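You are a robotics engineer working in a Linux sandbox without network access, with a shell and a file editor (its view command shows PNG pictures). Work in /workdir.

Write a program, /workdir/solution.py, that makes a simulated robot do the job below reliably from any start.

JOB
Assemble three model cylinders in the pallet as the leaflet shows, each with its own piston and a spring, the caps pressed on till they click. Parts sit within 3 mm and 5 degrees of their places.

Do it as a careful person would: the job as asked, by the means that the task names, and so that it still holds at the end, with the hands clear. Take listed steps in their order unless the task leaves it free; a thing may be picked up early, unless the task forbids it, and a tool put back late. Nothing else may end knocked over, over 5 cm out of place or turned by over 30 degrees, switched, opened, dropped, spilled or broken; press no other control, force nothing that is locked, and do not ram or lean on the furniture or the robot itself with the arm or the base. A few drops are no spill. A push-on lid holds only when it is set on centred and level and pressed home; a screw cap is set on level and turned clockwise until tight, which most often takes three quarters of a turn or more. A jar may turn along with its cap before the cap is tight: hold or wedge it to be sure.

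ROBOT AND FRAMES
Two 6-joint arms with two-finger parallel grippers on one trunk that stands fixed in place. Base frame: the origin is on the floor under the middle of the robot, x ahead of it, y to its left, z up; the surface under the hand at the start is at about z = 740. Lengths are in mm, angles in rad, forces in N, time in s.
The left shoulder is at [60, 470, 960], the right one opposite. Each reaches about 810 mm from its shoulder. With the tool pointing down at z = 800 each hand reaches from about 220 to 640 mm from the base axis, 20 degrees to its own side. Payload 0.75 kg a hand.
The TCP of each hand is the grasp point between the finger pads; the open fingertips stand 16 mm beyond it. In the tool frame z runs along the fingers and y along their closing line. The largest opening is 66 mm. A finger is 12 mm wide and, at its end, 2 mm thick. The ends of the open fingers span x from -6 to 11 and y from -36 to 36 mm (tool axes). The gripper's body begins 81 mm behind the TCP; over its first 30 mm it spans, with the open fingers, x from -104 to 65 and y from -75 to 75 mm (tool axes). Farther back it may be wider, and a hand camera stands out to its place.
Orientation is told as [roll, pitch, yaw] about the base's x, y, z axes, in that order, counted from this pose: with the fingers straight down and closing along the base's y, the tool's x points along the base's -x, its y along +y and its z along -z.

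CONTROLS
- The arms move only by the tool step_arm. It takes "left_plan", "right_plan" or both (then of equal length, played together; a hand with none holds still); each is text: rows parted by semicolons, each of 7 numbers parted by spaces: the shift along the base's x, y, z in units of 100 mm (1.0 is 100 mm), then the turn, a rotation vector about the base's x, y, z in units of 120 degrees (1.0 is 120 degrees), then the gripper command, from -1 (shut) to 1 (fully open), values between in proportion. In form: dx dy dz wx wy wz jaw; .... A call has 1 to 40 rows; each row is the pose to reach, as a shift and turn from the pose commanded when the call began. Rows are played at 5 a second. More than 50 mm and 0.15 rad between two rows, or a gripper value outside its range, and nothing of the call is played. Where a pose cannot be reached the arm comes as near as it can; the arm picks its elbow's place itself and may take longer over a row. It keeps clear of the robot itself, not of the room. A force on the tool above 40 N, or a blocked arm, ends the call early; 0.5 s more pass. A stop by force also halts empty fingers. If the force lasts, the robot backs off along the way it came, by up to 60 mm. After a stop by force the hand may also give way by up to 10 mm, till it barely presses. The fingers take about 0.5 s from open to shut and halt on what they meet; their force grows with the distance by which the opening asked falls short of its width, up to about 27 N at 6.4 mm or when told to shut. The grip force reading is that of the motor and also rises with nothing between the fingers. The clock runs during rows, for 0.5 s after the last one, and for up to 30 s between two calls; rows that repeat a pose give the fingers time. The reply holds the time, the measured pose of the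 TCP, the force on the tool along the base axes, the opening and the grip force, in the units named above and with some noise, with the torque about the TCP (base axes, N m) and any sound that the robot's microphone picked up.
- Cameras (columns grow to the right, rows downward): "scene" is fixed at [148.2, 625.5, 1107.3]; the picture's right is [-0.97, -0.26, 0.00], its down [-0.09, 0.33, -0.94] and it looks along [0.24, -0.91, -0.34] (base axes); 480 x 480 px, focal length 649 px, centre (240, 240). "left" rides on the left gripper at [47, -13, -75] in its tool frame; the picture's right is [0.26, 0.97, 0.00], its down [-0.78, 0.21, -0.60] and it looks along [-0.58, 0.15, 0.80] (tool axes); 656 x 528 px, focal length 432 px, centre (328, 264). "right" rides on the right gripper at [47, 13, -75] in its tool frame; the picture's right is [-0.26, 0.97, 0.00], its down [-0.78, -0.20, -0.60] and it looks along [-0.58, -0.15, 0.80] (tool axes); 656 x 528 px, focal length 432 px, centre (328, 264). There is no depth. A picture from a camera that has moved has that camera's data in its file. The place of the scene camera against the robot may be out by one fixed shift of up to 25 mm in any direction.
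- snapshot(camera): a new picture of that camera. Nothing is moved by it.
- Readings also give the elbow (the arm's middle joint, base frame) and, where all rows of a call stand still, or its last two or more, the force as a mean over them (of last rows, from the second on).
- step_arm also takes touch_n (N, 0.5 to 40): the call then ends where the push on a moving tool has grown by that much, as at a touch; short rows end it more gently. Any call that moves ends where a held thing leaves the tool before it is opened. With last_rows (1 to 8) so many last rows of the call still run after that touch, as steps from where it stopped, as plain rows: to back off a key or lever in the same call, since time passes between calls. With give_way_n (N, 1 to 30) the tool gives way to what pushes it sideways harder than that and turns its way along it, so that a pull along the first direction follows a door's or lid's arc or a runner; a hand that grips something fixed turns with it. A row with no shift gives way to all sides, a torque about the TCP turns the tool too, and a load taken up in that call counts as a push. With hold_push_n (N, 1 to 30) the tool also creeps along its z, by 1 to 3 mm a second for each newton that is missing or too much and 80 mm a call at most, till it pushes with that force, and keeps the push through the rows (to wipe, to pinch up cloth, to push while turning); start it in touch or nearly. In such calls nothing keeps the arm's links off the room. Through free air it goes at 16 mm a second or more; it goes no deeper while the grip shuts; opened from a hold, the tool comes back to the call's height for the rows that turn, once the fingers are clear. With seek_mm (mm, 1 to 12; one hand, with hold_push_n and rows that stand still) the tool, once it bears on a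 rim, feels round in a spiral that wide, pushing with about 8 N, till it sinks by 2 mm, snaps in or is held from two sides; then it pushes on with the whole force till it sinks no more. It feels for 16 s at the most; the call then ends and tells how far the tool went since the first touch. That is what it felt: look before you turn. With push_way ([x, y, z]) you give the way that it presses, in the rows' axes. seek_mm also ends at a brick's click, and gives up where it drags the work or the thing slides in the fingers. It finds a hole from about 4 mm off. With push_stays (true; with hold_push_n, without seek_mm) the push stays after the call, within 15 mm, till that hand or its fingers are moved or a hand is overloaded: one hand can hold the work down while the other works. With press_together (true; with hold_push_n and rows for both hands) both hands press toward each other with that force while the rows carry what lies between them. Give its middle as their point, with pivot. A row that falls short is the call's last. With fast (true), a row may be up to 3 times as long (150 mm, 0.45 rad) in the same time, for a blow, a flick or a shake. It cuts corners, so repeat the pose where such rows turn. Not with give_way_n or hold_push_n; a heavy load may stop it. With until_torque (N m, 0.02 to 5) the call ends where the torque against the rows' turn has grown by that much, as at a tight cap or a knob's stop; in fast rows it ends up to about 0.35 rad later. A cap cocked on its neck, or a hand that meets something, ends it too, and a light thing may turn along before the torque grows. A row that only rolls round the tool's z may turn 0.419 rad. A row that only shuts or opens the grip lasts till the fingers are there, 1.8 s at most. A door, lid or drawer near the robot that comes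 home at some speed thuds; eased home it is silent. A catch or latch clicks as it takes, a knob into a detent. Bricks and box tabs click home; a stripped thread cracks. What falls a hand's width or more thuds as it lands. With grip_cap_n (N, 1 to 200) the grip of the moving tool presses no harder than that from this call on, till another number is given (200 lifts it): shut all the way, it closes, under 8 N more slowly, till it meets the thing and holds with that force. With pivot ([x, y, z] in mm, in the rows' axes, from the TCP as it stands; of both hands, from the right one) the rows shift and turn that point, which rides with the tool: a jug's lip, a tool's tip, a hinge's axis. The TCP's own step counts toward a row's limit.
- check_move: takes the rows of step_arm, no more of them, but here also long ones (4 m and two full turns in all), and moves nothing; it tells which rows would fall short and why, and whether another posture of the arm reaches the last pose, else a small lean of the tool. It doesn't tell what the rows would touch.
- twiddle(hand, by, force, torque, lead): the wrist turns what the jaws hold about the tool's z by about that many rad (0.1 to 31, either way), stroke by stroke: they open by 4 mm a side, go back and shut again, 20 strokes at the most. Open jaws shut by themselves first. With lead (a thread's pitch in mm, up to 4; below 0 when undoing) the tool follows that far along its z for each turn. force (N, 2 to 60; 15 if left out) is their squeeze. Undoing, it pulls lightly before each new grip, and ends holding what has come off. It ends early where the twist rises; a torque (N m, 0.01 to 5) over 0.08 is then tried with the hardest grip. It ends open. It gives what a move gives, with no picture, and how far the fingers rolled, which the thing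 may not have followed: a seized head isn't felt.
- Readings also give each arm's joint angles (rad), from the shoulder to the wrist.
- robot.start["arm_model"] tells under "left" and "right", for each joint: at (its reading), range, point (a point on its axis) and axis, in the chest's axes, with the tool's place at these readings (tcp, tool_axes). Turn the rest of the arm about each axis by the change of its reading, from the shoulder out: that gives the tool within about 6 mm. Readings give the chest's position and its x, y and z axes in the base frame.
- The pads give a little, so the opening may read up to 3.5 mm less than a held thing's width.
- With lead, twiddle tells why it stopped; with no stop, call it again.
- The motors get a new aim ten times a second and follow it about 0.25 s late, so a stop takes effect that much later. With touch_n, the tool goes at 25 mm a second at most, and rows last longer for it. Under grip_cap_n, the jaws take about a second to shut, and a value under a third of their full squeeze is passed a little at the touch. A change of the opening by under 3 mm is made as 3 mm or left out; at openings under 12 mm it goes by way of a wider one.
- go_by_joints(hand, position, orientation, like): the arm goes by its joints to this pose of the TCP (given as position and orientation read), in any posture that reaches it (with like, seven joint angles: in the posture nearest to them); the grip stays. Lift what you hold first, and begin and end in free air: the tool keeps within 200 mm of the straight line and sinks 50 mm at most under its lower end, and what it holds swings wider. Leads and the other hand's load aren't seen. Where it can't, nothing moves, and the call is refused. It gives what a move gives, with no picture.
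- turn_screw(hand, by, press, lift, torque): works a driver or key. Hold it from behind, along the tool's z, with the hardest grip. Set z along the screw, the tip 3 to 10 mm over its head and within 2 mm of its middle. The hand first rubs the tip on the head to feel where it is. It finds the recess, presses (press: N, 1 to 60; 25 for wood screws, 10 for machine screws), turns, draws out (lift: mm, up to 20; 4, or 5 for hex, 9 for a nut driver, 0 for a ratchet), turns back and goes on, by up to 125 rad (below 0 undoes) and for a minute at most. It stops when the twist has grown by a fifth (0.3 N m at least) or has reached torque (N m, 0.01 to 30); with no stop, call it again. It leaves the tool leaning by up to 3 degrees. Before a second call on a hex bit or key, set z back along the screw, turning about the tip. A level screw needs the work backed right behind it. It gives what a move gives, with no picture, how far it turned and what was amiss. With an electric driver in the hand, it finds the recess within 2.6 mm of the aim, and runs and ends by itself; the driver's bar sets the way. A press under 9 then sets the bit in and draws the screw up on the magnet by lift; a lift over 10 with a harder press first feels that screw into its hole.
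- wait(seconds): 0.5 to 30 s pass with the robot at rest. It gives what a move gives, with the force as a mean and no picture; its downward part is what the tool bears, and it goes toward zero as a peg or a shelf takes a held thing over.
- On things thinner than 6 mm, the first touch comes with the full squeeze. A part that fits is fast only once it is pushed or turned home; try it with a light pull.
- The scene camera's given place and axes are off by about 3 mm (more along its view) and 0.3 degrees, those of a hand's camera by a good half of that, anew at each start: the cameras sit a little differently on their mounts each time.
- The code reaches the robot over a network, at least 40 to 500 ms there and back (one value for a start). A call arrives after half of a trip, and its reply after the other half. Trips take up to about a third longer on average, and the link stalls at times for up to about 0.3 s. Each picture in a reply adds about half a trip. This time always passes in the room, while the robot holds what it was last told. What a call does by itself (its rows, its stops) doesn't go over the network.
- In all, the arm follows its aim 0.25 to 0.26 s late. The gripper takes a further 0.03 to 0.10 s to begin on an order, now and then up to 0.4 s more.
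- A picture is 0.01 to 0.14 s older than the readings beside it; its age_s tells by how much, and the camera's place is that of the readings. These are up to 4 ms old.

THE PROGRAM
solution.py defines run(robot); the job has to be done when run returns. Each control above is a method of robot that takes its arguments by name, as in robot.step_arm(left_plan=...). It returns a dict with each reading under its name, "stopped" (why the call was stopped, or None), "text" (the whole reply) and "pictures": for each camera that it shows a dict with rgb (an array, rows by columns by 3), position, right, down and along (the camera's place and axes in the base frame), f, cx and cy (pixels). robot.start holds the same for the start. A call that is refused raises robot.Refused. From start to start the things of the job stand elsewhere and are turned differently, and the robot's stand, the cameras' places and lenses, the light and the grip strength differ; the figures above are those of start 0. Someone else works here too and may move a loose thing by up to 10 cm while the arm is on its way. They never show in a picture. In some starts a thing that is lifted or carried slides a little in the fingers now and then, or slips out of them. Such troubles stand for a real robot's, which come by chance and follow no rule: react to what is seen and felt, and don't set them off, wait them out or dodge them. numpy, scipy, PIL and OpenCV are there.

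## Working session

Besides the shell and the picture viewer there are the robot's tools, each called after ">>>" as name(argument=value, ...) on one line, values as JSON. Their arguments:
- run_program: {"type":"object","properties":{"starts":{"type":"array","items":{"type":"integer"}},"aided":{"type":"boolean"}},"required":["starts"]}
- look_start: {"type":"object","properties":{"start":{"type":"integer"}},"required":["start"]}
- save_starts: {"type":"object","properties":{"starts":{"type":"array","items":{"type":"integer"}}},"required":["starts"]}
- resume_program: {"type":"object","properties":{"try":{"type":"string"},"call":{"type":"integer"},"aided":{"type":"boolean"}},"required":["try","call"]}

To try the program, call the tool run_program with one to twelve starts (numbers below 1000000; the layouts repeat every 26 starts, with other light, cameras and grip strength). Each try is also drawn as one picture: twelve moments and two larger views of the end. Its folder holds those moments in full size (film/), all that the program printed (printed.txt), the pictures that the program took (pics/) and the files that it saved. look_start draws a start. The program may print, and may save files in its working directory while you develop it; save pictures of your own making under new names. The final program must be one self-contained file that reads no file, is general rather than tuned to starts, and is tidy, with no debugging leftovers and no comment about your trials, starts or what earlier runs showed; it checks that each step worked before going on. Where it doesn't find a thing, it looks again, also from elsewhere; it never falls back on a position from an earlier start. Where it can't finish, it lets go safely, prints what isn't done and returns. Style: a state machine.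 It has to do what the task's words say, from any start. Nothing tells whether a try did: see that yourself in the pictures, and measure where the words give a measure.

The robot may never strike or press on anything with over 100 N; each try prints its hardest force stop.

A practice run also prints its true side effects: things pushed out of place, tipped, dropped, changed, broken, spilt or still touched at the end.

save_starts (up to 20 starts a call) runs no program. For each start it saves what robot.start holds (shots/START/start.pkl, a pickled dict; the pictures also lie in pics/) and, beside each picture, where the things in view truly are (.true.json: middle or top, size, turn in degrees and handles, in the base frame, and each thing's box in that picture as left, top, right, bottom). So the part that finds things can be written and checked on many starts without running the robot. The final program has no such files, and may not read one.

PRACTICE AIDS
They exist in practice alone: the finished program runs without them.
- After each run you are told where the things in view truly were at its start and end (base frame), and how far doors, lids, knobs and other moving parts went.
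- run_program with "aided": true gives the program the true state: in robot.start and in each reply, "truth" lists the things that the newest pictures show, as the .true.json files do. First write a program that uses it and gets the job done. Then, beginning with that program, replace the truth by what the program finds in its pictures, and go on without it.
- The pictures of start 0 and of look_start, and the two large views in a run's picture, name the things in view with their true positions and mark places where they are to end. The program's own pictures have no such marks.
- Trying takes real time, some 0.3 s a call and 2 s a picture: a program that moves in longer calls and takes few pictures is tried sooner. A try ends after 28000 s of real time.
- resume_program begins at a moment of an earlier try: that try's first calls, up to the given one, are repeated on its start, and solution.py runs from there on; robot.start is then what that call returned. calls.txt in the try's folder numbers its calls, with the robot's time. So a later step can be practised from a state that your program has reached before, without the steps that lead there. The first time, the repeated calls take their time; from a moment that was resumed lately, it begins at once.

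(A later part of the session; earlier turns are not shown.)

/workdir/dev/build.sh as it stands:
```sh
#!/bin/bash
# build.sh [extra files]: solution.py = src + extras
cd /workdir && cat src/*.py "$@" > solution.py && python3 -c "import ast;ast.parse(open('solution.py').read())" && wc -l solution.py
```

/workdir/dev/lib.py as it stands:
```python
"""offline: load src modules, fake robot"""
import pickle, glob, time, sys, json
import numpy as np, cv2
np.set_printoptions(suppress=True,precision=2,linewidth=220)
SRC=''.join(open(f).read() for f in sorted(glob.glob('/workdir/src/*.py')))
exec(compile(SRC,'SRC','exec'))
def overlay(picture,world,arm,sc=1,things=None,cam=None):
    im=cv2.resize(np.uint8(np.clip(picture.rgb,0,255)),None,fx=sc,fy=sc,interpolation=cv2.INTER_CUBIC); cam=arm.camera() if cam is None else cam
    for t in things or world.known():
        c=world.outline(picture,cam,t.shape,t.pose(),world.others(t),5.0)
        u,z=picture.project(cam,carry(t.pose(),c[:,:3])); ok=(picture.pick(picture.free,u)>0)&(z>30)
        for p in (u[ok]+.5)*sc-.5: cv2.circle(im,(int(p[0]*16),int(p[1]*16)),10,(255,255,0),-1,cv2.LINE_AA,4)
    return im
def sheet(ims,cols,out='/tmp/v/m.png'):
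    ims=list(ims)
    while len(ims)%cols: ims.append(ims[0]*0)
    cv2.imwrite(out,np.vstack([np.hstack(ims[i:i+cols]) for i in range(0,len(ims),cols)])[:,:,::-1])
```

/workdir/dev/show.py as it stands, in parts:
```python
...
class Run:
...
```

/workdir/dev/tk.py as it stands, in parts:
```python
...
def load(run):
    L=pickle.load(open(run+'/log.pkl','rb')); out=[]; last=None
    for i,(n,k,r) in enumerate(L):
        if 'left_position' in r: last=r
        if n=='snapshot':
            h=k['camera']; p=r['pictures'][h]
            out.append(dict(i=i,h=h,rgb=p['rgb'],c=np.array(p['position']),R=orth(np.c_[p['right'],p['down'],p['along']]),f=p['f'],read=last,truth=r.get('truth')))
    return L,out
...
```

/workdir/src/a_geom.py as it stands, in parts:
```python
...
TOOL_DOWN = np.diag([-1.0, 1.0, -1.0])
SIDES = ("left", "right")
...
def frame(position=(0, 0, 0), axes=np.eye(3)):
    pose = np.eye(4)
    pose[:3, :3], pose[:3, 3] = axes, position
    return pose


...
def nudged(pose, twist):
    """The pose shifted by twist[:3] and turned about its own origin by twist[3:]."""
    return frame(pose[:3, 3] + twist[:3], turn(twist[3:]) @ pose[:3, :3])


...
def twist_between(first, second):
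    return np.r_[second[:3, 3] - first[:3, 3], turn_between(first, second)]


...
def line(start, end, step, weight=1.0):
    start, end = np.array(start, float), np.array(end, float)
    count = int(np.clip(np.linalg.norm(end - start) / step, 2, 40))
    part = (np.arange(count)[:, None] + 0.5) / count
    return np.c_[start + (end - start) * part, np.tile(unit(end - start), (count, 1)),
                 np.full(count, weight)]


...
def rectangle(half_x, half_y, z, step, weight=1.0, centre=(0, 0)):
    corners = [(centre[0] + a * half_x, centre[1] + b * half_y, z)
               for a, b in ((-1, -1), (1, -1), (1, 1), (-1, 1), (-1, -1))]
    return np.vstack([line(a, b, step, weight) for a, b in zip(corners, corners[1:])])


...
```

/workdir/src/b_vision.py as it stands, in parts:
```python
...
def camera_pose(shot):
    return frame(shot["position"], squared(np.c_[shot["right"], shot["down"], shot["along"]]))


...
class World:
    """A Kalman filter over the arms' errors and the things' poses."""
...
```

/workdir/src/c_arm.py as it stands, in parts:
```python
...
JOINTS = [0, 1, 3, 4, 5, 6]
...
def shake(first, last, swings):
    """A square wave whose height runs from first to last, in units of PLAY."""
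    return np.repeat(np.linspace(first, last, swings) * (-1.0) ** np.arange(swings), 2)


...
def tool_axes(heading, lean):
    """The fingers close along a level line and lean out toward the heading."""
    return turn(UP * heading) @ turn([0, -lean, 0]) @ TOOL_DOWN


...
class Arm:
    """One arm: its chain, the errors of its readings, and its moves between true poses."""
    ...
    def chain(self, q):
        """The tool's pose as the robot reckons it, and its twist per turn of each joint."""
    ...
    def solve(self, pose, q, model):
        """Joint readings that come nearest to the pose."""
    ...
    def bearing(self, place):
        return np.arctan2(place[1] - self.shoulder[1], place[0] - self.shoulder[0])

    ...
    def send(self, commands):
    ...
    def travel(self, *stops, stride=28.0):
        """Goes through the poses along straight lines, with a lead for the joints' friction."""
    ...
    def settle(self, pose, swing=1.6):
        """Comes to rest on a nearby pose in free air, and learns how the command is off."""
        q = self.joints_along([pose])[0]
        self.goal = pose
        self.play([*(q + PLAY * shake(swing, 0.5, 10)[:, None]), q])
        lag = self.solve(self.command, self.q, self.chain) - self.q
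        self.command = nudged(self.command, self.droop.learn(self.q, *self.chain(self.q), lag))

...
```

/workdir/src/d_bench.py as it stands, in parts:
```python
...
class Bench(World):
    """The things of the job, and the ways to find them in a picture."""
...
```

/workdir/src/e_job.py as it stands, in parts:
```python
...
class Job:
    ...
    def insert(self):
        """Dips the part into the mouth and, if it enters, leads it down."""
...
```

```bash
cd /workdir && cat > dev/t19.py <<'E'
import sys; sys.path.insert(0,'dev')
from show import *
r=Run(sys.argv[1]); a,b=int(sys.argv[2]),int(sys.argv[3])
class R: start=r.L[0][2]
A={s:Arm(s,R,World()) for s in SIDES}
f=lambda v:' '.join('%6.1f'%x for x in 1000*v)
# true command chain: integrate rows
cmd={s:frame(A[s].command[:3,3],TOOL_DOWN) for s in SIDES}
for i in range(1,b):
    n,k,c=r.L[i]
    if n!='step_arm': continue
    s='left' if 'left_plan' in k else 'right'; arm=A[s]
    rows=np.array([[float(x) for x in row.split()] for row in k[s+'_plan'].split(';')])
    poses=[nudged(cmd[s],row[:6]*np.r_[[100]*3,[np.radians(120)]*3]) for row in rows]; cmd[s]=poses[-1]
    if i<a: continue
    q=np.array(c[s+'_joint angles'])[JOINTS]; qc=arm.solve(cmd[s],q,arm.chain); qp=arm.solve(poses[-2],q,arm.chain)
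    print(i,c.get('kind','grip')[:6].ljust(6),'cmd',f(qc%0.2),'| peak-cmd',f((qp-qc)[:3]),'| lag',f(qc-q),'| belief',twist_between(cmd[s],c['cmd'])*[1,1,1,1e3,1e3,1e3] if i%10==0 and 'cmd' in c else '')
E
python3 dev/t19.py 010_start14 24 70
```

```text
24 travel cmd   61.9   14.6  152.5  124.2  129.1   15.1 | peak-cmd    0.5   11.1    5.8 | lag   -0.1  -20.4   -9.5    3.2    1.1   -5.9 | belief 
25 settle cmd   61.9   14.6  152.5  124.2  129.1   15.1 | peak-cmd   -3.0   -6.9    3.4 | lag   -2.1  -29.4   -7.5    1.2    6.1   -1.9 | belief 
27 ease   cmd   63.2   38.0  178.3  112.3   66.4   22.4 | peak-cmd    3.6    8.3   -4.1 | lag   -0.8  -25.0   -6.7   -0.7    6.4    1.4 | belief 
28 creep  cmd   62.3   36.8  180.9  115.6   63.2   15.3 | peak-cmd    4.2    9.7    5.1 | lag   -1.7  -26.2   -7.1    6.6    5.2   -3.7 | belief 
29 creep  cmd   63.8   37.7  179.0  110.8   65.7   14.3 | peak-cmd    7.4   13.0    6.0 | lag   -3.2  -25.3   -9.0    4.8    2.7   -2.7 | belief 
30 creep  cmd   65.4   38.8  176.8  105.4   68.9   15.5 | peak-cmd    0.0   18.0   -4.7 | lag   -1.6  -35.2   -4.2   -0.6    0.9    1.5 | belief [-2.18  0.69 -2.53  2.05  1.79 -0.19]
31 creep  cmd   64.9   40.1  173.9  107.7   72.8   11.0 | peak-cmd   -0.0   -9.7   -0.1 | lag   -2.1  -29.9   -9.1   -1.3   -1.2    1.0 | belief 
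32 grip   cmd   64.9   40.1  173.9  107.7   72.8   11.0 | peak-cmd    0.0    0.0    0.0 | lag   -2.1  -29.9   -9.1   -3.3    2.8    6.0 | belief 
33 travel cmd   64.8  195.2  164.9  111.9  136.5    4.1 | peak-cmd   -0.2  -11.1   -5.8 | lag   -2.2  -29.8   -8.1    2.9    1.5    2.1 | belief 
35 travel cmd   47.2   44.9  189.5  120.2   64.6    6.8 | peak-cmd    0.4   11.0    5.9 | lag   -3.8  -22.1  -12.5    4.2    5.6   -0.2 | belief 
37 travel cmd   40.3   66.5   18.4  122.3    7.9    5.4 | peak-cmd   -0.6   11.0    5.9 | lag   -3.7  -23.5   -7.6    4.3    0.9   -1.6 | belief 
38 settle cmd   40.3   70.8   20.4  122.2    1.5    5.6 | peak-cmd   -3.0   -6.9    3.4 | lag    0.3  -31.2   -9.6    4.2   10.5   -3.4 | belief 
40 creep  cmd   42.8   70.4   26.2  118.5  196.9    6.5 | peak-cmd    4.2   -0.0    5.0 | lag   -1.2  -31.6   -4.8    2.5   -7.1   -0.5 | belief [-1.28  0.3  -2.31  1.1  -0.32 -0.55]
41 creep  cmd   43.3   71.0   12.0  117.3   11.1    6.0 | peak-cmd    4.9   -0.0   -4.9 | lag   -0.7  -31.0   -7.0    1.3    0.1    3.0 | belief 
42 creep  cmd   43.2   72.1    5.1  117.6   18.9    2.2 | peak-cmd    6.5   -0.0   -6.6 | lag   -1.8  -29.9  -10.9    3.6   -0.1   -0.8 | belief 
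43 creep  cmd   44.0   70.0  199.1  115.4   25.0    2.4 | peak-cmd   -4.2    0.0  -10.7 | lag   -1.0  -32.0   -2.9    2.4   -0.0   -0.6 | belief 
44 creep  cmd   44.6   70.9  192.2  114.1   33.1    1.3 | peak-cmd   -0.0   -0.0    5.0 | lag   -0.4  -30.1   -9.8    5.1   -1.9   -1.7 | belief 
46 creep  cmd   45.7   69.5  185.1  111.1   41.2    1.4 | peak-cmd    4.2   -0.0   -5.0 | lag   -1.3  -31.5   -4.9    2.1    3.2    1.4 | belief 
47 creep  cmd   44.7   68.7  184.2  112.3   43.4  197.7 | peak-cmd   -0.0   -0.0    5.0 | lag   -2.3  -32.3  -12.8    3.3    5.4   -2.3 | belief 
48 creep  cmd   45.8   68.5  183.8  109.5   43.0  199.1 | peak-cmd    0.0    0.0   -5.0 | lag   -1.2  -32.5  -11.2    2.5    5.0   -0.9 | belief 
49 creep  cmd   46.1   70.7  179.2  109.9   47.8  197.9 | peak-cmd    4.2   -0.0   -7.1 | lag   -0.9  -30.3   -8.8    3.9    2.8   -2.1 | belief 
50 creep  cmd   46.8   69.3  175.6  108.2   51.8  197.1 | peak-cmd    6.9   -0.0  -10.6 | lag   -4.2  -31.7   -3.4    4.2    0.8   -2.9 | belief [-1.28  0.3  -2.31  1.1  -0.33 -0.55]
52 creep  cmd   48.4   68.3  173.5  105.0   56.8  198.7 | peak-cmd   -0.0   -0.0    5.0 | lag   -2.6  -30.7   -7.5    1.0   -1.2   -1.3 | belief 
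53 creep  cmd   48.5   69.0  164.3  103.9   65.4  198.6 | peak-cmd   -4.2    0.0   -5.0 | lag   -0.5  -30.0   -5.7   -0.1   -2.6    1.6 | belief 
54 creep  cmd   47.8   68.3  155.0  106.5   75.6  193.0 | peak-cmd    0.0    0.0   -9.4 | lag   -1.2  -30.7   -7.0    4.5    7.6   -4.0 | belief 
55 creep  cmd   48.4   68.5  156.2  103.7   75.6  194.0 | peak-cmd   -0.0   -0.0    5.0 | lag   -0.6  -30.5   -5.8    2.7   -1.4   -3.0 | belief 
56 creep  cmd   49.2   69.2  144.8  102.2   86.3  194.8 | peak-cmd    4.2   -0.0   -5.0 | lag   -1.8  -29.8   -6.2    3.2   -0.7   -2.2 | belief 
58 creep  cmd   49.9   67.5  135.5  100.1   96.1  194.2 | peak-cmd    4.2   -0.0   -5.0 | lag   -1.1  -31.5  -10.5    3.1   -3.9   -0.8 | belief 
59 creep  cmd   49.7   67.4  125.0  100.1  106.7  192.1 | peak-cmd    0.0    0.0  -10.7 | lag   -1.3  -29.6   -9.0   -0.9    1.7   -2.9 | belief 
60 creep  cmd   49.1   67.5  120.5  102.5  112.4  192.7 | peak-cmd   -4.2    0.1  -10.8 | lag   -1.9  -29.5   -2.5    3.5    0.4   -2.3 | belief [-1.28  0.3  -2.31  1.1  -0.32 -0.54]
61 creep  cmd   49.6   67.3  113.6  100.9  120.6  192.4 | peak-cmd   -0.0   -0.0    5.0 | lag   -1.4  -29.7   -4.4    1.9   -8.4   -0.6 | belief 
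62 creep  cmd   49.4   67.3   95.0  101.1  138.2  190.5 | peak-cmd    0.0    0.0   -5.0 | lag   -1.6  -29.7   -4.0    6.1   -2.8   -2.5 | belief 
63 creep  cmd   49.9  149.1   86.7   97.4  148.1  191.6 | peak-cmd    0.0    9.7    0.2 | lag   -1.1  -22.9   -5.3    0.4   -3.9   -1.4 | belief 
64 creep  cmd   49.5  163.9   79.5   96.8  158.8  190.8 | peak-cmd    0.0   20.8    0.4 | lag   -1.5  -20.1   -5.5    1.8   -0.2   -2.2 | belief 
65 creep  cmd   49.5  156.4   72.5   97.5  165.9  189.8 | peak-cmd    0.0    9.7    0.2 | lag   -1.5  -27.6   -5.5    3.5   -9.1   -3.2 | belief 
66 creep  cmd   49.9  163.6   67.9   95.5  179.3  189.6 | peak-cmd    0.0   20.8    0.4 | lag   -2.1  -29.4    0.9    1.5   -0.7   -3.4 | belief 
67 ease   cmd   49.8   63.6   80.6   97.7  156.4  191.1 | peak-cmd    3.6    8.3   -4.1 | lag   -1.2  -31.4   -7.4    0.7   -0.6   -1.9 | belief 
68 travel cmd   41.0   65.2   21.8  124.3    7.2    5.0 | peak-cmd   -4.8   11.1    5.9 | lag   -3.0  -29.8   -8.2    1.3    0.2   -2.0 | belief 
69 settle cmd   41.0   69.6   23.7  124.3    0.8    5.1 | peak-cmd   -3.0   -6.9    3.4 | lag    1.0  -31.4  -11.3    4.3    0.8    0.1 | belief 
```

```bash
cd /workdir && cat > dev/x2.py <<'E'


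def run(robot):
    import pickle
    b = Bench(); out = []
    rng = np.random.default_rng(1)
    side = 'left' if int(robot.start['left_position'][0] * 10) % 2 else 'right'
    arm = Arm(side, robot, b); s = np.sign(arm.shoulder[1])
    class R:
        Refused = robot.Refused
        def step_arm(self, **k):
            self.last = robot.step_arm(**k); return self.last
    arm.robot = r = R()
    p = np.array([400, s * 60, 850.]); pose = frame(p, tool_axes(arm.bearing(p), 0.18))
    arm.travel(pose); arm.settle(pose); arm.settle(pose)
    q0 = arm.solve(arm.command, arm.q, arm.chain)
    def go(tag, offs):
        arm.send([arm.chain(q0 + o)[0] for o in offs])
        out.append(dict(tag=tag, off=offs[-1], q=arm.q, ang=np.array(r.last[side + '_joint angles'])[JOINTS], pos=np.array(r.last[side + '_position']), ori=r.last[side + '_orientation'], J=arm.chain(arm.q)[1]))
    A = np.array([1, 2, 1.3, 1.5, 1.5, 1.5]) / 1000
    for k in list(range(0, 15)) + list(range(14, -15, -1)) + list(range(-14, 5)):
        go('stair', [A * k])
    for k in range(4): go('still', [A * 4])
    variants = dict(
        old=(np.array([6, 14, -7, 5, 5, 5]), shake(1.6, 0.5, 10)),
        big=(np.array([6, 14, -7, 8, 9, 8]), shake(1.6, 0.5, 10)),
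        low=(np.array([6, 14, -7, 8, 9, 8]), shake(1.4, 0.2, 14)),
        fast=(np.array([6, 14, -7, 8, 9, 8]), shake(2.2, 0.2, 24)[::2]),
        sine=(np.array([6, 14, -7, 8, 9, 8]), np.linspace(1.7, 0.3, 36) * np.sin(np.arange(36) * np.pi / 3)))
    for n in range(9):
        for name, (play, wave) in variants.items():
            o = rng.normal(size=6) * 0.006
            go(name, [*(o + play / 1000 * wave[:, None]), o])
    pickle.dump(dict(side=side, out=out, q0=q0), open('x2.pkl', 'wb'))
E
dev/build.sh dev/x2.py
```

```text
1674 solution.py
```

>>> run_program(starts=[10,14,3,21], aided=true)

```text
start 10: the program ran to its end; ended at 347 s after 115 calls; force stops 0; side effects: none; picture: runs/011_start10/film.png
truly, at the start (base frame, mm): wide-bore body middle [504.0, 150.0, 757.0], turned 91.0 degrees; wide piston middle [436.0, 204.0, 754.0], turned 91.0 degrees; return spring middle [434.0, -319.0, 751.0], turned 120.0 degrees; narrow-bore body middle [502.0, 260.0, 757.0], turned 91.0 degrees; narrow piston middle [437.0, 149.0, 754.0], turned 91.0 degrees; return spring middle [438.0, -230.0, 751.0], turned 90.0 degrees; wide-bore body middle [503.0, 205.0, 757.0], turned 91.0 degrees; wide piston middle [427.0, 264.0, 754.0], turned -78.0 degrees; return spring middle [438.0, -285.0, 751.0], turned 90.0 degrees; cylinder cap middle [505.0, -285.0, 759.0], turned 90.0 degrees; cylinder cap middle [505.0, -340.0, 759.0], turned 90.0 degrees; cylinder cap middle [505.0, -230.0, 759.0], turned 90.0 degrees; assembly pallet middle [478.0, -40.0, 752.0], turned -90.0 degrees; upper coils middle [438.0, -230.0, 759.0], slid to 0.0 (shut 0.0, open 8.0); upper coils middle [438.0, -285.0, 759.0], slid to 0.0 (shut 0.0, open 8.0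); upper coils middle [434.0, -319.0, 759.0], slid to 0.0 (shut 0.0, open 8.0)
truly, at the end (base frame, mm): wide-bore body middle [504.0, 150.0, 757.0], turned 91.0 degrees; wide piston middle [436.0, 204.0, 754.0], turned 91.0 degrees; return spring middle [434.0, -319.0, 751.0], turned 120.0 degrees; narrow-bore body middle [502.0, 260.0, 757.0], turned 91.0 degrees; narrow piston middle [437.0, 149.0, 754.0], turned 91.0 degrees; return spring middle [438.0, -230.0, 751.0], turned 90.0 degrees; wide-bore body middle [503.0, 205.0, 757.0], turned 91.0 degrees; wide piston middle [427.0, 264.0, 754.0], turned -78.0 degrees; return spring middle [438.0, -285.0, 751.0], turned 90.0 degrees; cylinder cap middle [505.0, -285.0, 759.0], turned 90.0 degrees; cylinder cap middle [505.0, -340.0, 759.0], turned 90.0 degrees; cylinder cap middle [505.0, -230.0, 759.0], turned 90.0 degrees; assembly pallet middle [478.0, -40.0, 752.0], turned -90.0 degrees; upper coils middle [438.0, -285.0, 759.0], slid to 0.0 (shut 0.0, open 8.0); green parts tray middle [473.0, -285.0, 749.0], turned -90.0 degrees; upper coils middle [434.0, -319.0, 759.0], slid to 0.0 (shut 0.0, open 8.0)
truly, parts that move: upper coils slides from 0 (shut) to 8 (open) mm: 0 at the start, 0 to 0 on the way, 0 at the end

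start 14: the program ran to its end; ended at 332 s after 115 calls; force stops 0; side effects: none; picture: runs/011_start14/film.png
truly, at the start (base frame, mm): wide-bore body middle [405.0, 100.0, 757.0], turned 90.0 degrees; wide piston middle [355.0, 154.0, 754.0], turned -35.0 degrees; return spring middle [346.0, -390.0, 751.0], turned 86.0 degrees; narrow-bore body middle [405.0, 210.0, 757.0], turned 90.0 degrees; narrow piston middle [338.0, 100.0, 754.0], turned 90.0 degrees; return spring middle [353.0, -280.0, 751.0], turned 86.0 degrees; wide-bore body middle [405.0, 155.0, 757.0], turned 90.0 degrees; wide piston middle [338.0, 210.0, 754.0], turned 90.0 degrees; return spring middle [349.0, -335.0, 751.0], turned 86.0 degrees; cylinder cap middle [416.0, -340.0, 759.0], turned 86.0 degrees; cylinder cap middle [413.0, -394.0, 759.0], turned 86.0 degrees; cylinder cap middle [420.0, -285.0, 759.0], turned 86.0 degrees; assembly pallet middle [378.0, -90.0, 752.0], turned -90.0 degrees; upper coils middle [353.0, -280.0, 759.0], slid to 0.0 (shut 0.0, open 8.0); blue parts tray middle [373.0, 155.0, 746.0], turned -90.0 degrees; upper coils middle [349.0, -335.0, 759.0], slid to 0.0 (shut 0.0, open 8.0)
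truly, at the end (base frame, mm): wide-bore body middle [405.0, 100.0, 757.0], turned 90.0 degrees; wide piston middle [355.0, 154.0, 754.0], turned -35.0 degrees; return spring middle [346.0, -390.0, 751.0], turned 86.0 degrees; narrow-bore body middle [405.0, 210.0, 757.0], turned 90.0 degrees; narrow piston middle [338.0, 100.0, 754.0], turned 90.0 degrees; return spring middle [353.0, -280.0, 751.0], turned 86.0 degrees; wide-bore body middle [405.0, 155.0, 757.0], turned 90.0 degrees; wide piston middle [338.0, 210.0, 754.0], turned 90.0 degrees; return spring middle [349.0, -335.0, 751.0], turned 86.0 degrees; cylinder cap middle [416.0, -340.0, 759.0], turned 86.0 degrees; cylinder cap middle [413.0, -394.0, 759.0], turned 86.0 degrees; cylinder cap middle [420.0, -285.0, 759.0], turned 86.0 degrees; blue parts tray middle [373.0, 155.0, 746.0], turned -90.0 degrees; assembly pallet middle [378.0, -90.0, 752.0], turned -90.0 degrees; leaflet middle [644.0, -103.0, 873.0], turned -88.0 degrees; upper coils middle [353.0, -280.0, 759.0], slid to 0.0 (shut 0.0, open 8.0)
truly, parts that move: upper coils slides from 0 (shut) to 8 (open) mm: 0 at the start, 0 to 0 on the way, 0 at the end

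start 3: the program ran to its end; ended at 333 s after 115 calls; force stops 0; side effects: none; picture: runs/011_start3/film.png
truly, at the start (base frame, mm): wide-bore body middle [404.0, 148.0, 757.0], turned 91.0 degrees; wide piston middle [337.0, 203.0, 754.0], turned 91.0 degrees; return spring middle [344.0, -344.0, 751.0], turned 92.0 degrees; narrow-bore body middle [403.0, 258.0, 757.0], turned 91.0 degrees; narrow piston middle [362.0, 146.0, 754.0], turned 82.0 degrees; return spring middle [360.0, -249.0, 751.0], turned 34.0 degrees; wide-bore body middle [404.0, 203.0, 757.0], turned 91.0 degrees; return spring middle [339.0, -306.0, 751.0], turned 59.0 degrees; cylinder cap middle [409.0, -287.0, 759.0], turned 92.0 degrees; cylinder cap middle [411.0, -342.0, 759.0], turned 92.0 degrees; cylinder cap middle [407.0, -232.0, 759.0], turned 92.0 degrees; blue parts tray middle [372.0, 203.0, 746.0], turned -89.0 degrees; assembly pallet middle [378.0, -40.0, 752.0], turned -90.0 degrees; orange t-shirt middle [502.0, 491.0, 780.0], its own corners (two of the hem, then the upper outer ends) [[546.0, 432.0, 745.0], [498.0, 468.0, 745.0], [509.0, 590.0, 745.0], [585.0, 452.0, 745.0]], the middle of its top edge [495.0, 516.0, 801.0], 17% lying open; shirt basket middle [500.0, 495.0, 765.0], turned -90.0 degrees; upper coils middle [360.0, -249.0, 759.0], slid to 0.0 (shut 0.0, open 8.0)
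truly, at the end (base frame, mm): wide-bore body middle [404.0, 148.0, 757.0], turned 91.0 degrees; return spring middle [344.0, -344.0, 751.0], turned 92.0 degrees; narrow-bore body middle [403.0, 258.0, 757.0], turned 91.0 degrees; return spring middle [360.0, -249.0, 751.0], turned 34.0 degrees; wide-bore body middle [404.0, 203.0, 757.0], turned 91.0 degrees; wide piston middle [336.0, 258.0, 754.0], turned 91.0 degrees; return spring middle [339.0, -306.0, 751.0], turned 59.0 degrees; cylinder cap middle [409.0, -287.0, 759.0], turned 92.0 degrees; cylinder cap middle [411.0, -342.0, 759.0], turned 92.0 degrees; cylinder cap middle [407.0, -232.0, 759.0], turned 92.0 degrees; assembly pallet middle [378.0, -40.0, 752.0], turned -90.0 degrees; leaflet middle [614.0, -30.0, 873.0], turned -89.0 degrees; upper coils middle [360.0, -249.0, 759.0], slid to 0.0 (shut 0.0, open 8.0); green parts tray middle [377.0, -288.0, 749.0], turned -88.0 degrees; upper coils middle [339.0, -306.0, 759.0], slid to 0.0 (shut 0.0, open 8.0); blue parts tray middle [372.0, 203.0, 746.0], turned -89.0 degrees
truly, parts that move: upper coils slides from 0 (shut) to 8 (open) mm: 0 at the start, 0 to 0 on the way, 0 at the end

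start 21: the program ran to its end; ended at 345 s after 115 calls; force stops 0; side effects: none; picture: runs/011_start21/film.png
truly, at the start (base frame, mm): wide-bore body middle [407.0, 48.0, 757.0], turned 92.0 degrees; wide piston middle [338.0, 101.0, 754.0], turned 92.0 degrees; return spring middle [338.0, -440.0, 751.0], turned 90.0 degrees; narrow-bore body middle [404.0, 158.0, 757.0], turned 92.0 degrees; narrow piston middle [364.0, 52.0, 754.0], turned -116.0 degrees; wide-bore body middle [405.0, 103.0, 757.0], turned 92.0 degrees; wide piston middle [332.0, 140.0, 754.0], turned -103.0 degrees; return spring middle [338.0, -385.0, 751.0], turned 90.0 degrees; cylinder cap middle [405.0, -385.0, 759.0], turned 90.0 degrees; cylinder cap middle [405.0, -440.0, 759.0], turned 90.0 degrees; cylinder cap middle [405.0, -330.0, 759.0], turned 90.0 degrees; blue parts tray middle [373.0, 102.0, 746.0], turned -88.0 degrees; assembly pallet middle [378.0, -140.0, 752.0], turned -90.0 degrees; upper coils middle [338.0, -385.0, 759.0], slid to 0.0 (shut 0.0, open 8.0); green parts tray middle [373.0, -385.0, 749.0], turned -90.0 degrees; upper coils middle [338.0, -440.0, 759.0], slid to 0.0 (shut 0.0, open 8.0)
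truly, at the end (base frame, mm): wide-bore body middle [407.0, 48.0, 757.0], turned 92.0 degrees; wide piston middle [338.0, 101.0, 754.0], turned 92.0 degrees; narrow-bore body middle [404.0, 158.0, 757.0], turned 92.0 degrees; narrow piston middle [364.0, 52.0, 754.0], turned -116.0 degrees; wide-bore body middle [405.0, 103.0, 757.0], turned 92.0 degrees; wide piston middle [332.0, 140.0, 754.0], turned -103.0 degrees; cylinder cap middle [405.0, -385.0, 759.0], turned 90.0 degrees; cylinder cap middle [405.0, -330.0, 759.0], turned 90.0 degrees; assembly pallet middle [378.0, -140.0, 752.0], turned -90.0 degrees; blue parts tray middle [373.0, 102.0, 746.0], turned -88.0 degrees; leaflet middle [637.0, -101.0, 873.0], turned -100.0 degrees; green parts tray middle [373.0, -385.0, 749.0], turned -90.0 degrees; orange t-shirt middle [502.0, 391.0, 780.0], its own corners (two of the hem, then the upper outer ends) [[546.0, 332.0, 745.0], [498.0, 368.0, 745.0], [509.0, 490.0, 745.0], [585.0, 352.0, 745.0]], the middle of its top edge [495.0, 416.0, 801.0], 17% lying open; shirt basket middle [500.0, 395.0, 765.0], turned -90.0 degrees
truly, parts that move: upper coils slides from 0 (shut) to 8 (open) mm: 0 at the start, 0 to 0 on the way, 0 at the end
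```

```bash
cd /workdir && cat > dev/t20.py <<'E'
import sys,glob,pickle,numpy as np,cv2
np.set_printoptions(suppress=True,precision=1,linewidth=200)
rows=[]
for d in sorted(glob.glob('runs/011*')):
    D=pickle.load(open(d+'/x2.pkl','rb')); out=D['out']
    st=[o for o in out if o['tag'] in('stair','still')]
    ims=[]
    for j in range(6):
        im=np.full((200,210,3),255,np.uint8); x=np.array([o['off'][j] for o in st])*1000; y=np.array([o['ang'][j]-D['q0'][j] for o in st])*1000; y-=np.mean(y-x); s=3.2
        cv2.line(im,(5,200),(205,0),(200,200,200)); 
        P=np.int32(np.c_[105+s*x,100-s*y]); cv2.polylines(im,[P],False,(255,0,0)); [cv2.circle(im,tuple(map(int,p)),1,(0,0,255),-1) for p in P]
        cv2.line(im,(5,190),(5+32,190),(0,0,0)); cv2.putText(im,'%s %s j%d'%(d[14:],D['side'][0],j),(3,12),0,.4,(0,0,0)); cv2.rectangle(im,(0,0),(209,199),(0,0,0)); ims.append(im)
    rows.append(np.hstack(ims))
    for name in ('old','big','low','fast','sine'):
        oo=[o for o in out if o['tag']==name]
        e=np.array([o['ang']-D['q0']-o['off'] for o in oo])*1000
        J=oo[0]['J']; p=np.array([o['pos']-J[:3]@o['off'] for o in oo]); 
        b=np.arctan2(-J[0,0],J[1,0])+np.pi; R=np.array([[np.cos(b),np.sin(b),0],[-np.sin(b),np.cos(b),0],[0,0,1]]); p=p@R.T
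        if name=='old': p0=p.mean(0)
        print(d[14:],name.ljust(4),'mean',e.mean(0),'sd',e.std(0),'pos mean',(p.mean(0)-p0).round(1),'sd %.2f %.2f %.2f'%tuple(p.std(0,ddof=1)))
cv2.imwrite('/tmp/v/m.png',np.vstack(rows))
E
python3 dev/t20.py
```

```text
10 old  mean [-0.2 17.6 15.  -0.3 -3.5 -2.4] sd [1.2 2.9 2.9 0.9 3.9 2.4] pos mean [0. 0. 0.] sd 0.73 0.60 1.18
10 big  mean [-0.3 17.6 13.9 -2.1 -1.4 -2.7] sd [1.2 2.  3.4 1.2 3.4 1.9] pos mean [-0.9 -0.4  0.3] sd 0.67 0.73 0.64
10 low  mean [-0.6 17.6 13.1 -1.8 -0.2 -3.4] sd [1.  1.8 1.7 1.4 4.  1.2] pos mean [-1.7 -0.9  0.3] sd 0.90 0.60 0.64
10 fast mean [-0.4 18.8 13.1  1.3 -0.  -4.1] sd [0.8 2.9 3.3 1.  2.7 2. ] pos mean [-1.7 -1.3 -0.2] sd 0.92 0.38 1.56
10 sine mean [-0.3 18.1 13.5 -1.1 -2.  -2.4] sd [1.1 2.2 1.8 1.3 2.9 1.3] pos mean [-7.  -4.2 -0. ] sd 0.62 0.44 1.26
14 old  mean [ 0.3 24.7  7.7 -2.2  0.1 -0.2] sd [0.4 2.4 2.1 1.6 2.7 2.7] pos mean [0. 0. 0.] sd 0.51 0.47 0.88
14 big  mean [ 0.6 25.2  8.2 -0.4 -2.5  0.1] sd [1.6 2.1 2.8 3.3 2.3 3.9] pos mean [ 0.3 -0.7 -0.5] sd 0.96 1.10 0.89
14 low  mean [ 0.7 24.5  8.  -1.   0.2  1. ] sd [1.  2.  2.6 2.  3.1 1.9] pos mean [ 0.6 -0.8 -0.1] sd 0.78 0.30 0.66
14 fast mean [ 1.1 26.3  8.   0.1 -0.7  0.2] sd [0.6 2.2 1.7 2.  2.8 1.8] pos mean [ 1.  -1.4 -1.1] sd 0.81 0.27 1.02
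14 sine mean [ 0.6 25.4  7.5 -1.  -2.9  1.2] sd [0.4 0.9 0.7 1.4 1.1 1.7] pos mean [ 6.3 -3.9 -0.3] sd 0.51 0.48 0.64
21 old  mean [ 0.2 22.6  7.9  0.1  1.5 -2.8] sd [0.7 1.7 1.8 1.9 2.3 1.4] pos mean [0. 0. 0.] sd 0.58 0.31 0.53
21 big  mean [ 0.2 22.7  7.2  0.4  0.2 -3.7] sd [0.9 1.4 1.7 1.1 3.  1.5] pos mean [-1.6 -0.8  0.1] sd 0.35 0.31 0.62
21 low  mean [-0.2 22.4  6.8  2.3  1.2 -2.7] sd [0.6 1.6 1.5 1.9 2.2 2.1] pos mean [-0.8 -0.6  0.4] sd 0.58 0.56 0.80
21 fast mean [ 0.5 24.3  7.2  0.7  1.3 -3.1] sd [0.9 1.4 2.1 1.4 2.2 1.5] pos mean [-1.7 -1.2 -0.7] sd 0.58 0.50 0.80
21 sine mean [ 0.1 22.2  6.1  1.3  1.1 -3.6] sd [0.8 1.3 0.8 1.9 1.7 1.1] pos mean [-6.9 -3.9  0.8] sd 0.36 0.50 0.56
3 old  mean [ 1.2 19.2 10.6  0.9  2.8 -3.5] sd [0.8 1.9 2.1 2.1 2.5 1.9] pos mean [0. 0. 0.] sd 0.61 0.45 0.48
3 big  mean [ 0.9 18.6 11.8  1.7  1.6 -4.6] sd [1.3 1.4 1.5 1.2 2.7 1.5] pos mean [-0.1 -0.2  0.1] sd 0.66 0.59 0.51
3 low  mean [ 1.2 19.2 11.1  0.6  2.2 -2.4] sd [1.1 1.  2.4 1.4 3.  1.6] pos mean [-0.7 -0.5 -0.1] sd 0.82 0.50 0.33
3 fast mean [ 1.6 20.  11.3  2.5  2.7 -2.3] sd [0.8 1.4 1.1 1.7 2.5 1.3] pos mean [-0.2 -1.  -0.7] sd 0.70 0.66 0.60
3 sine mean [ 0.7 18.3 11.1  0.6  1.4 -3. ] sd [0.9 1.5 1.5 1.6 2.6 1.9] pos mean [-5.8 -3.2  0.5] sd 0.61 0.32 0.78
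```

View /tmp/v/m.png

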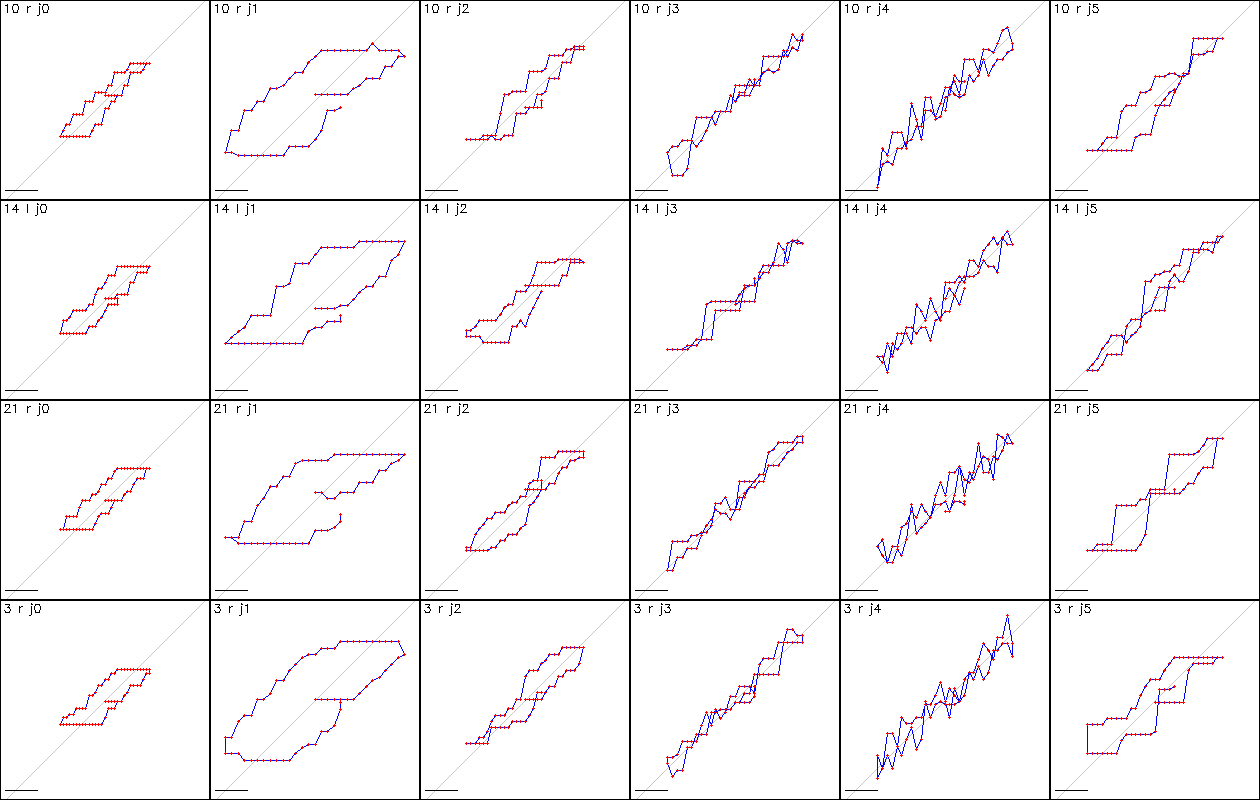

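```bash
cd /workdir && python3 - <<'E'
import sys; sys.path.insert(0,'dev')
from show import *
for d in sorted(glob.glob('runs/011*')):
    D=pickle.load(open(d+'/x2.pkl','rb'))
    print([ (round(o['ang'][4]*1000),o['pos'].tolist()) for o in D['out'] if o['tag']=='still'])
r=Run('010_start14')
class R: start=r.L[0][2]
A={s:Arm(s,R,World()) for s in SIDES}
for s in SIDES:
    arm=A[s]; E=[];C=[]
    for i,(n,k,c) in enumerate(r.L):
        if n=='step_arm' and s+'_plan' in k:
            q=np.array(c[s+'_joint angles'])[JOINTS]; p=frame(c[s+'_position'],Rotation.from_euler('xyz',c[s+'_orientation']).as_matrix()@TOOL_DOWN)
            E.append(twist_between(arm.chain(q)[0],p)*[1,1,1,1e3,1e3,1e3])
        if n=='snapshot' and k['camera']==s and s+'_position' in r.L[i-1][2]:
            cam=camera_pose(c['pictures'][s]); C.append(np.r_[twist_between(arm.given,np.linalg.inv(p)@cam),twist_between(arm.given,np.linalg.inv(arm.chain(q)[0])@cam)]*([1,1,1,1e3,1e3,1e3]*2))
    E=np.array(E);C=np.array(C); print(s,'pose-FK mean',E.mean(0),'sd',E.std(0)); print('  cam vs pose',np.median(C,0)[:6],C.std(0)[:6],'\n  cam vs FK  ',np.median(C,0)[6:],C.std(0)[6:])
print({k:v for k,v in c['pictures'][s].items()} if 0 else [ {k:v for k,v in list(c['pictures'].values())[0].items()} for n,k,c in r.L if n=='snapshot'][5])
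print([list(c.keys()) for n,k,c in r.L if n=='snapshot'][5], [c['text'] for n,k,c in r.L if n=='snapshot'][5])
E
```

```text
[(974, [398.6, -58.9, 853.7]), (974, [398.4, -59.0, 853.5]), (974, [398.5, -59.2, 853.3]), (974, [398.4, -59.3, 853.1])]
[(972, [399.5, 59.7, 852.1]), (972, [399.4, 59.8, 851.9]), (972, [399.3, 59.8, 851.8]), (972, [399.2, 59.7, 851.6])]
[(969, [399.1, -59.8, 851.5]), (970, [398.7, -60.4, 850.6]), (970, [398.6, -60.4, 850.4]), (970, [398.5, -60.3, 850.3])]
[(984, [397.3, -61.8, 850.6]), (984, [397.2, -61.8, 850.5]), (984, [397.2, -61.8, 850.4]), (984, [397.4, -61.9, 850.2])]
left pose-FK mean [-0.12  0.23 -0.14  0.07  0.09 -0.13] sd [0.32 0.29 0.39 1.15 0.91 1.01]
  cam vs pose [ 0.19  0.41 -0.18 -0.86 -0.15 -0.3 ] [0.15 0.15 0.17 0.72 0.84 0.58] 
  cam vs FK   [ 0.44  0.4  -0.11 -0.66 -0.11 -0.23] [0.28 0.3  0.32 0.6  1.23 0.9 ]
right pose-FK mean [-0.1   0.18 -0.16 -0.17  0.11  0.13] sd [0.31 0.3  0.35 1.04 0.95 1.06]
  cam vs pose [-0.51  0.14  0.34 -1.17  0.88  0.56] [0.18 0.15 0.16 0.66 1.01 0.59] 
  cam vs FK   [-0.54  0.37  0.52 -1.32  1.24  0.25] [0.28 0.29 0.27 0.59 1.23 0.91]
{'position': array([ 285.8, -311.9,  948.9]), 'right': array([ 0.37,  0.93, -0.01]), 'down': array([ 0.75, -0.29,  0.59]), 'along': array([ 0.55, -0.23, -0.8 ]), 'f': 431.9, 'cx': 328.0, 'cy': 264.0, 'age_s': 0.115}
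['stopped', 'text', 'taken', 'truth', 'pictures'] taken
```

```bash
cd /workdir && awk '/#701 insert/,/plan #7[5-9]/' runs/010_start14/log.txt | cut -c1-140 | head -50; echo ......; awk '/#641 insert/,/#690/' runs/010_start10/log.txt | cut -c1-140 | grep -A22 "^insert" | head -40; python3 dev/show.py 010_start14 4 45 320 717 721r 721 723 
```

```text
   SETBACK #701 insert piston of the black cylinder: it would not go in
align #702 t=1406 
   look #705 r n4 gap 6.4 part s0.63 a0.77 host s0.75 a0.56 d[ 0.   0.  -0.1  0.2 -0.1] off[ 2.9  1.8 25.5] sl0.9
   same 0.63 0.60
   creep #710 x5 [1.2 6.7 6.8] -> [ 0.4 10.1 -2.1] F1  off[ 0.8 -0.1 24.7] sl0.6
   look #711 r n4 gap 6.4 part s0.64 a0.80 host s0.75 a0.72 d[ 0.  -0.  -0.1  0.5  0. ] off[ 1.   0.3 24.3] sl0.7
   same 0.64 0.66
insert #711 t=1421 
   creep #713 x2 [-0.  12.7 -0. ] -> [-0.8 -2.2  0.2] F1  off[-1.  -1.4 16.9] sl0.5
   look #715 r n3 gap 6.4 part s0.25 a-1.00 host s0.69 a0.70 d[0. 0. 0. 0. 0.] off[-0.5 -0.4 10.8] sl0.3
release #715 t=1430 
verify #718 t=1440 
   look #719 r n2 gap 9.8 part s0.00 a-1.00 host s0.25 a-1.00 d[0. 0. 0. 0. 0.] off[0. 0. 2.] sl0.0
   same 0.00 0.33
   look #721 r n3 gap 9.9 part s0.50 a0.33 host s0.37 a0.15 d[ 0.  -0.4 -0.   0.   0. ] off[ 0.  -0.4  2. ] sl0.0
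   MOVED #721 verify piston of the black cylinder 0.05->0.58 d[ -3.9  -2.   23.    1.2 -12.4] off[-3.8 -2.1 25. ] sl12.5
   SETBACK #721 verify piston of the black cylinder: it would not sit in its place
plan #721 t=1443 piston of the black cylinder
approach #721 t=1443 right lean 10 spot None
   look #723 r n2 gap 10.1 part s0.12 a-1.00 host s0.12 a-1.00 d[0. 0. 0. 0. 0.]
hunt #723 t=1447 
   SETBACK #723 hunt piston of the black cylinder: it is never where it seemed to be
   look #725 r n1 gap 10.2 
plan #725 t=1449 piston of the black cylinder
give_up #725 t=1449 
choose #725 t=1449 
plan #725 t=1449 piston of the silver cylinder
approach #725 t=1449 left lean 10 spot [291.37   0.   740.  ]
   !! #726 None thud
   look #728 l n2 gap 66.0 part s0.75 a0.85 host s-1.00 a-1.00 d[-0.6 -0.2  0.   0.  -0. ]
pick #728 t=1463 
   look #731 l n2 gap 20.4 part s0.82 a0.86 host s-1.00 a-1.00 d[ 0.  -0.1 -0.  -0.  -0. ]
   creep #736 x4 [-2.9  1.4 -2. ] -> [-0.9  1.3 -1.6] F1 
lift #737 t=1485 
   look #739 l n2 gap 6.5 part s0.75 a0.82 host s-1.00 a-1.00 d[-1.1  0.4 -0.  -0.6 -0.7]
   same 0.75 0.77
set_down #739 t=1487 
   look #741 l n3 gap 6.5 part s0.76 a0.80 host s0.75 a0.82 d[-0.  -0.1 -0.1 -0.2 -0.4]
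   same 0.75 0.75
   look #748 l n10 gap 66.0 part s0.84 a0.90 host s0.74 a0.83 d[-0.1  0.5  0.  -0.  -0. ]
plan #748 t=1509 piston of the silver cylinder
approach #748 t=1509 right lean 10 spot None
   look #751 r n3 gap 65.5 part s0.76 a0.67 host s-1.00 a-1.00 d[ 0.   0.4  0.   0.  -0. ]
pick #751 t=1524 
   look #754 r n2 gap 19.8 part s0.82 a0.77 host s-1.00 a-1.00 d[-0.  -0.1 -0.   0.  -0. ]
   creep #759 x4 [-1.5 -2.5  1.9] -> [ 0.1 -1.9  2.5] F1 
lift #760 t=1545 
   look #762 r n1 gap 6.4 part s0.82 a0.79 host s-1.00 a-1.00 d[ 0.3 -0.2  0.1 -0.2 -0.9] off[-90.7 153.3   6.5] sl0.7
   same 0.83 0.82
bring #762 t=1547 
......
insert #668 t=1378 
   creep #670 x2 [ 0.  48.1  0. ] -> [-0.7  5.8 -4.8] F3  off[-0.5 -0.5 20. ] sl2.6
   creep #672 x2 [ 0.   3.3 -0. ] -> [-0.5 -4.5  2.2] F1  off[-1.3 -0.1 15.9] sl2.9
   look #674 l n1 gap 6.5 part s0.21 a-1.00 host s0.85 a0.65 d[0. 0. 0. 0. 0.] off[0.1 0.4 8.5] sl0.6
release #674 t=1391 
verify #677 t=1398 
   look #678 l n1 gap 14.8 part s0.00 a-1.00 host s0.20 a-1.00 d[0. 0. 0. 0. 0.] off[ 0. -0.  2.] sl0.0
   MOVED #678 verify piston of the red cylinder 0.00->0.41 d[ 3.7  0.9 23.5  0.1 -1.9] off[ 3.7  0.9 25.5] sl1.9
   SETBACK #678 verify piston of the red cylinder: it would not sit in its place
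plan #678 t=1398 piston of the red cylinder
approach #678 t=1398 left lean 10 spot None
   look #680 l n1 gap 15.6 part s0.34 a-1.00 host s0.12 a-1.00 d[0. 0. 0. 0. 0.]
hunt #680 t=1401 
   SETBACK #680 hunt piston of the red cylinder: it is never where it seemed to be
   look #682 l n2 gap 15.6 
plan #682 t=1404 piston of the red cylinder
give_up #682 t=1404 
choose #682 t=1404 
plan #682 t=1404 piston of the black cylinder
approach #682 t=1404 left lean 20 spot None
   !! #683 None thud
   look #684 l n4 gap 65.9 part s0.76 a0.73 host s-1.00 a-1.00 d[-0.2  2.8 -0.1  0.  -0. ]
pick #684 t=1410 
--
insert #723 t=1490 
   creep #725 x2 [-0. 55. -0.] -> [-0.  -0.4  6.4] F5  off[-0.3 -0.3 20.1] sl3.5
   creep #727 x2 [ 0.   3.1 -0. ] -> [-0.2  0.9  4.4] F3  off[ 0.1 -1.  20.2] sl3.2
   SETBACK #727 insert piston of the black cylinder: it would not go in
align #728 t=1506 
   look #731 l n3 gap 6.5 part s0.54 a0.76 host s0.68 a0.65 d[-0.   0.   0.1 -0.1  0.3] off[ 0.1 -1.  26.5] sl0.4
   same 0.54 0.53
   creep #736 x5 [-0.8 12.  -4.5] -> [-0.3 17.7 -2.7] F3  off[ 1.3 -1.9 31. ] sl0.3
   look #737 l n3 gap 6.5 part s0.59 a0.75 host s0.72 a0.66 d[-0.   0.   0.2  0.2 -0.1] off[ 1.1 -1.8 30.8] sl0.2
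   same 0.58 0.59
   creep #742 x5 [-0.5 17.8 -3.3] -> [ 0.1 25.7  5.3] F1  off[ 3.6 -4.3 39.3] sl0.7
   look #743 l n3 gap 6.5 part s0.55 a0.77 host s0.77 a0.64 d[ 0.   0.   0.1 -0.1  0.3] off[ 3.5 -4.2 39.4] sl0.4
   same 0.55 0.58
   creep #748 x5 [ 0.1 26.5  4.2] -> [ 0.2 35.7 -5.4] F4  off[ 2.8 -3.2 41.8] sl0.1
   look #749 l n3 gap 6.5 part s0.55 a0.77 host s0.76 a0.67 d[ 0.   0.   0.1 -0.1  0.4] off[ 2.6 -3.1 41.6] sl0.6
   same 0.55 0.56Traceback (most recent call last):
  File "/workdir/dev/show.py", line 28, in <module>
    r=Run(sys.argv[1]); sheet([r.crop(int(a.rstrip('r')),float(sys.argv[3]),int(sys.argv[4]),a.endswith('r'),gamma=.8) for a in sys.argv[5:]],int(sys.argv[2]))
                               ~~~~~~^^^^^^^^^^^^^^^^^^^^^^^^^^^^^^^^^^^^^^^^^^^^^^^^^^^^^^^^^^^^^^^^^^^^^^^^^^^^^^^^^
  File "/workdir/dev/show.py", line 18, in crop
    k,b,pic=s.setup(i); cam=k['cam']; N={t.name:t for t in b.things}
            ~~~~~~~^^^
  File "/workdir/dev/show.py", line 13, in setup
    k=s.looks[i]; b=Bench(); pic=Picture(s.shot(i)); pic.hide_fingers(k['mount'],k['gap'])
      ~~~~~~~^^^
KeyError: 717
```

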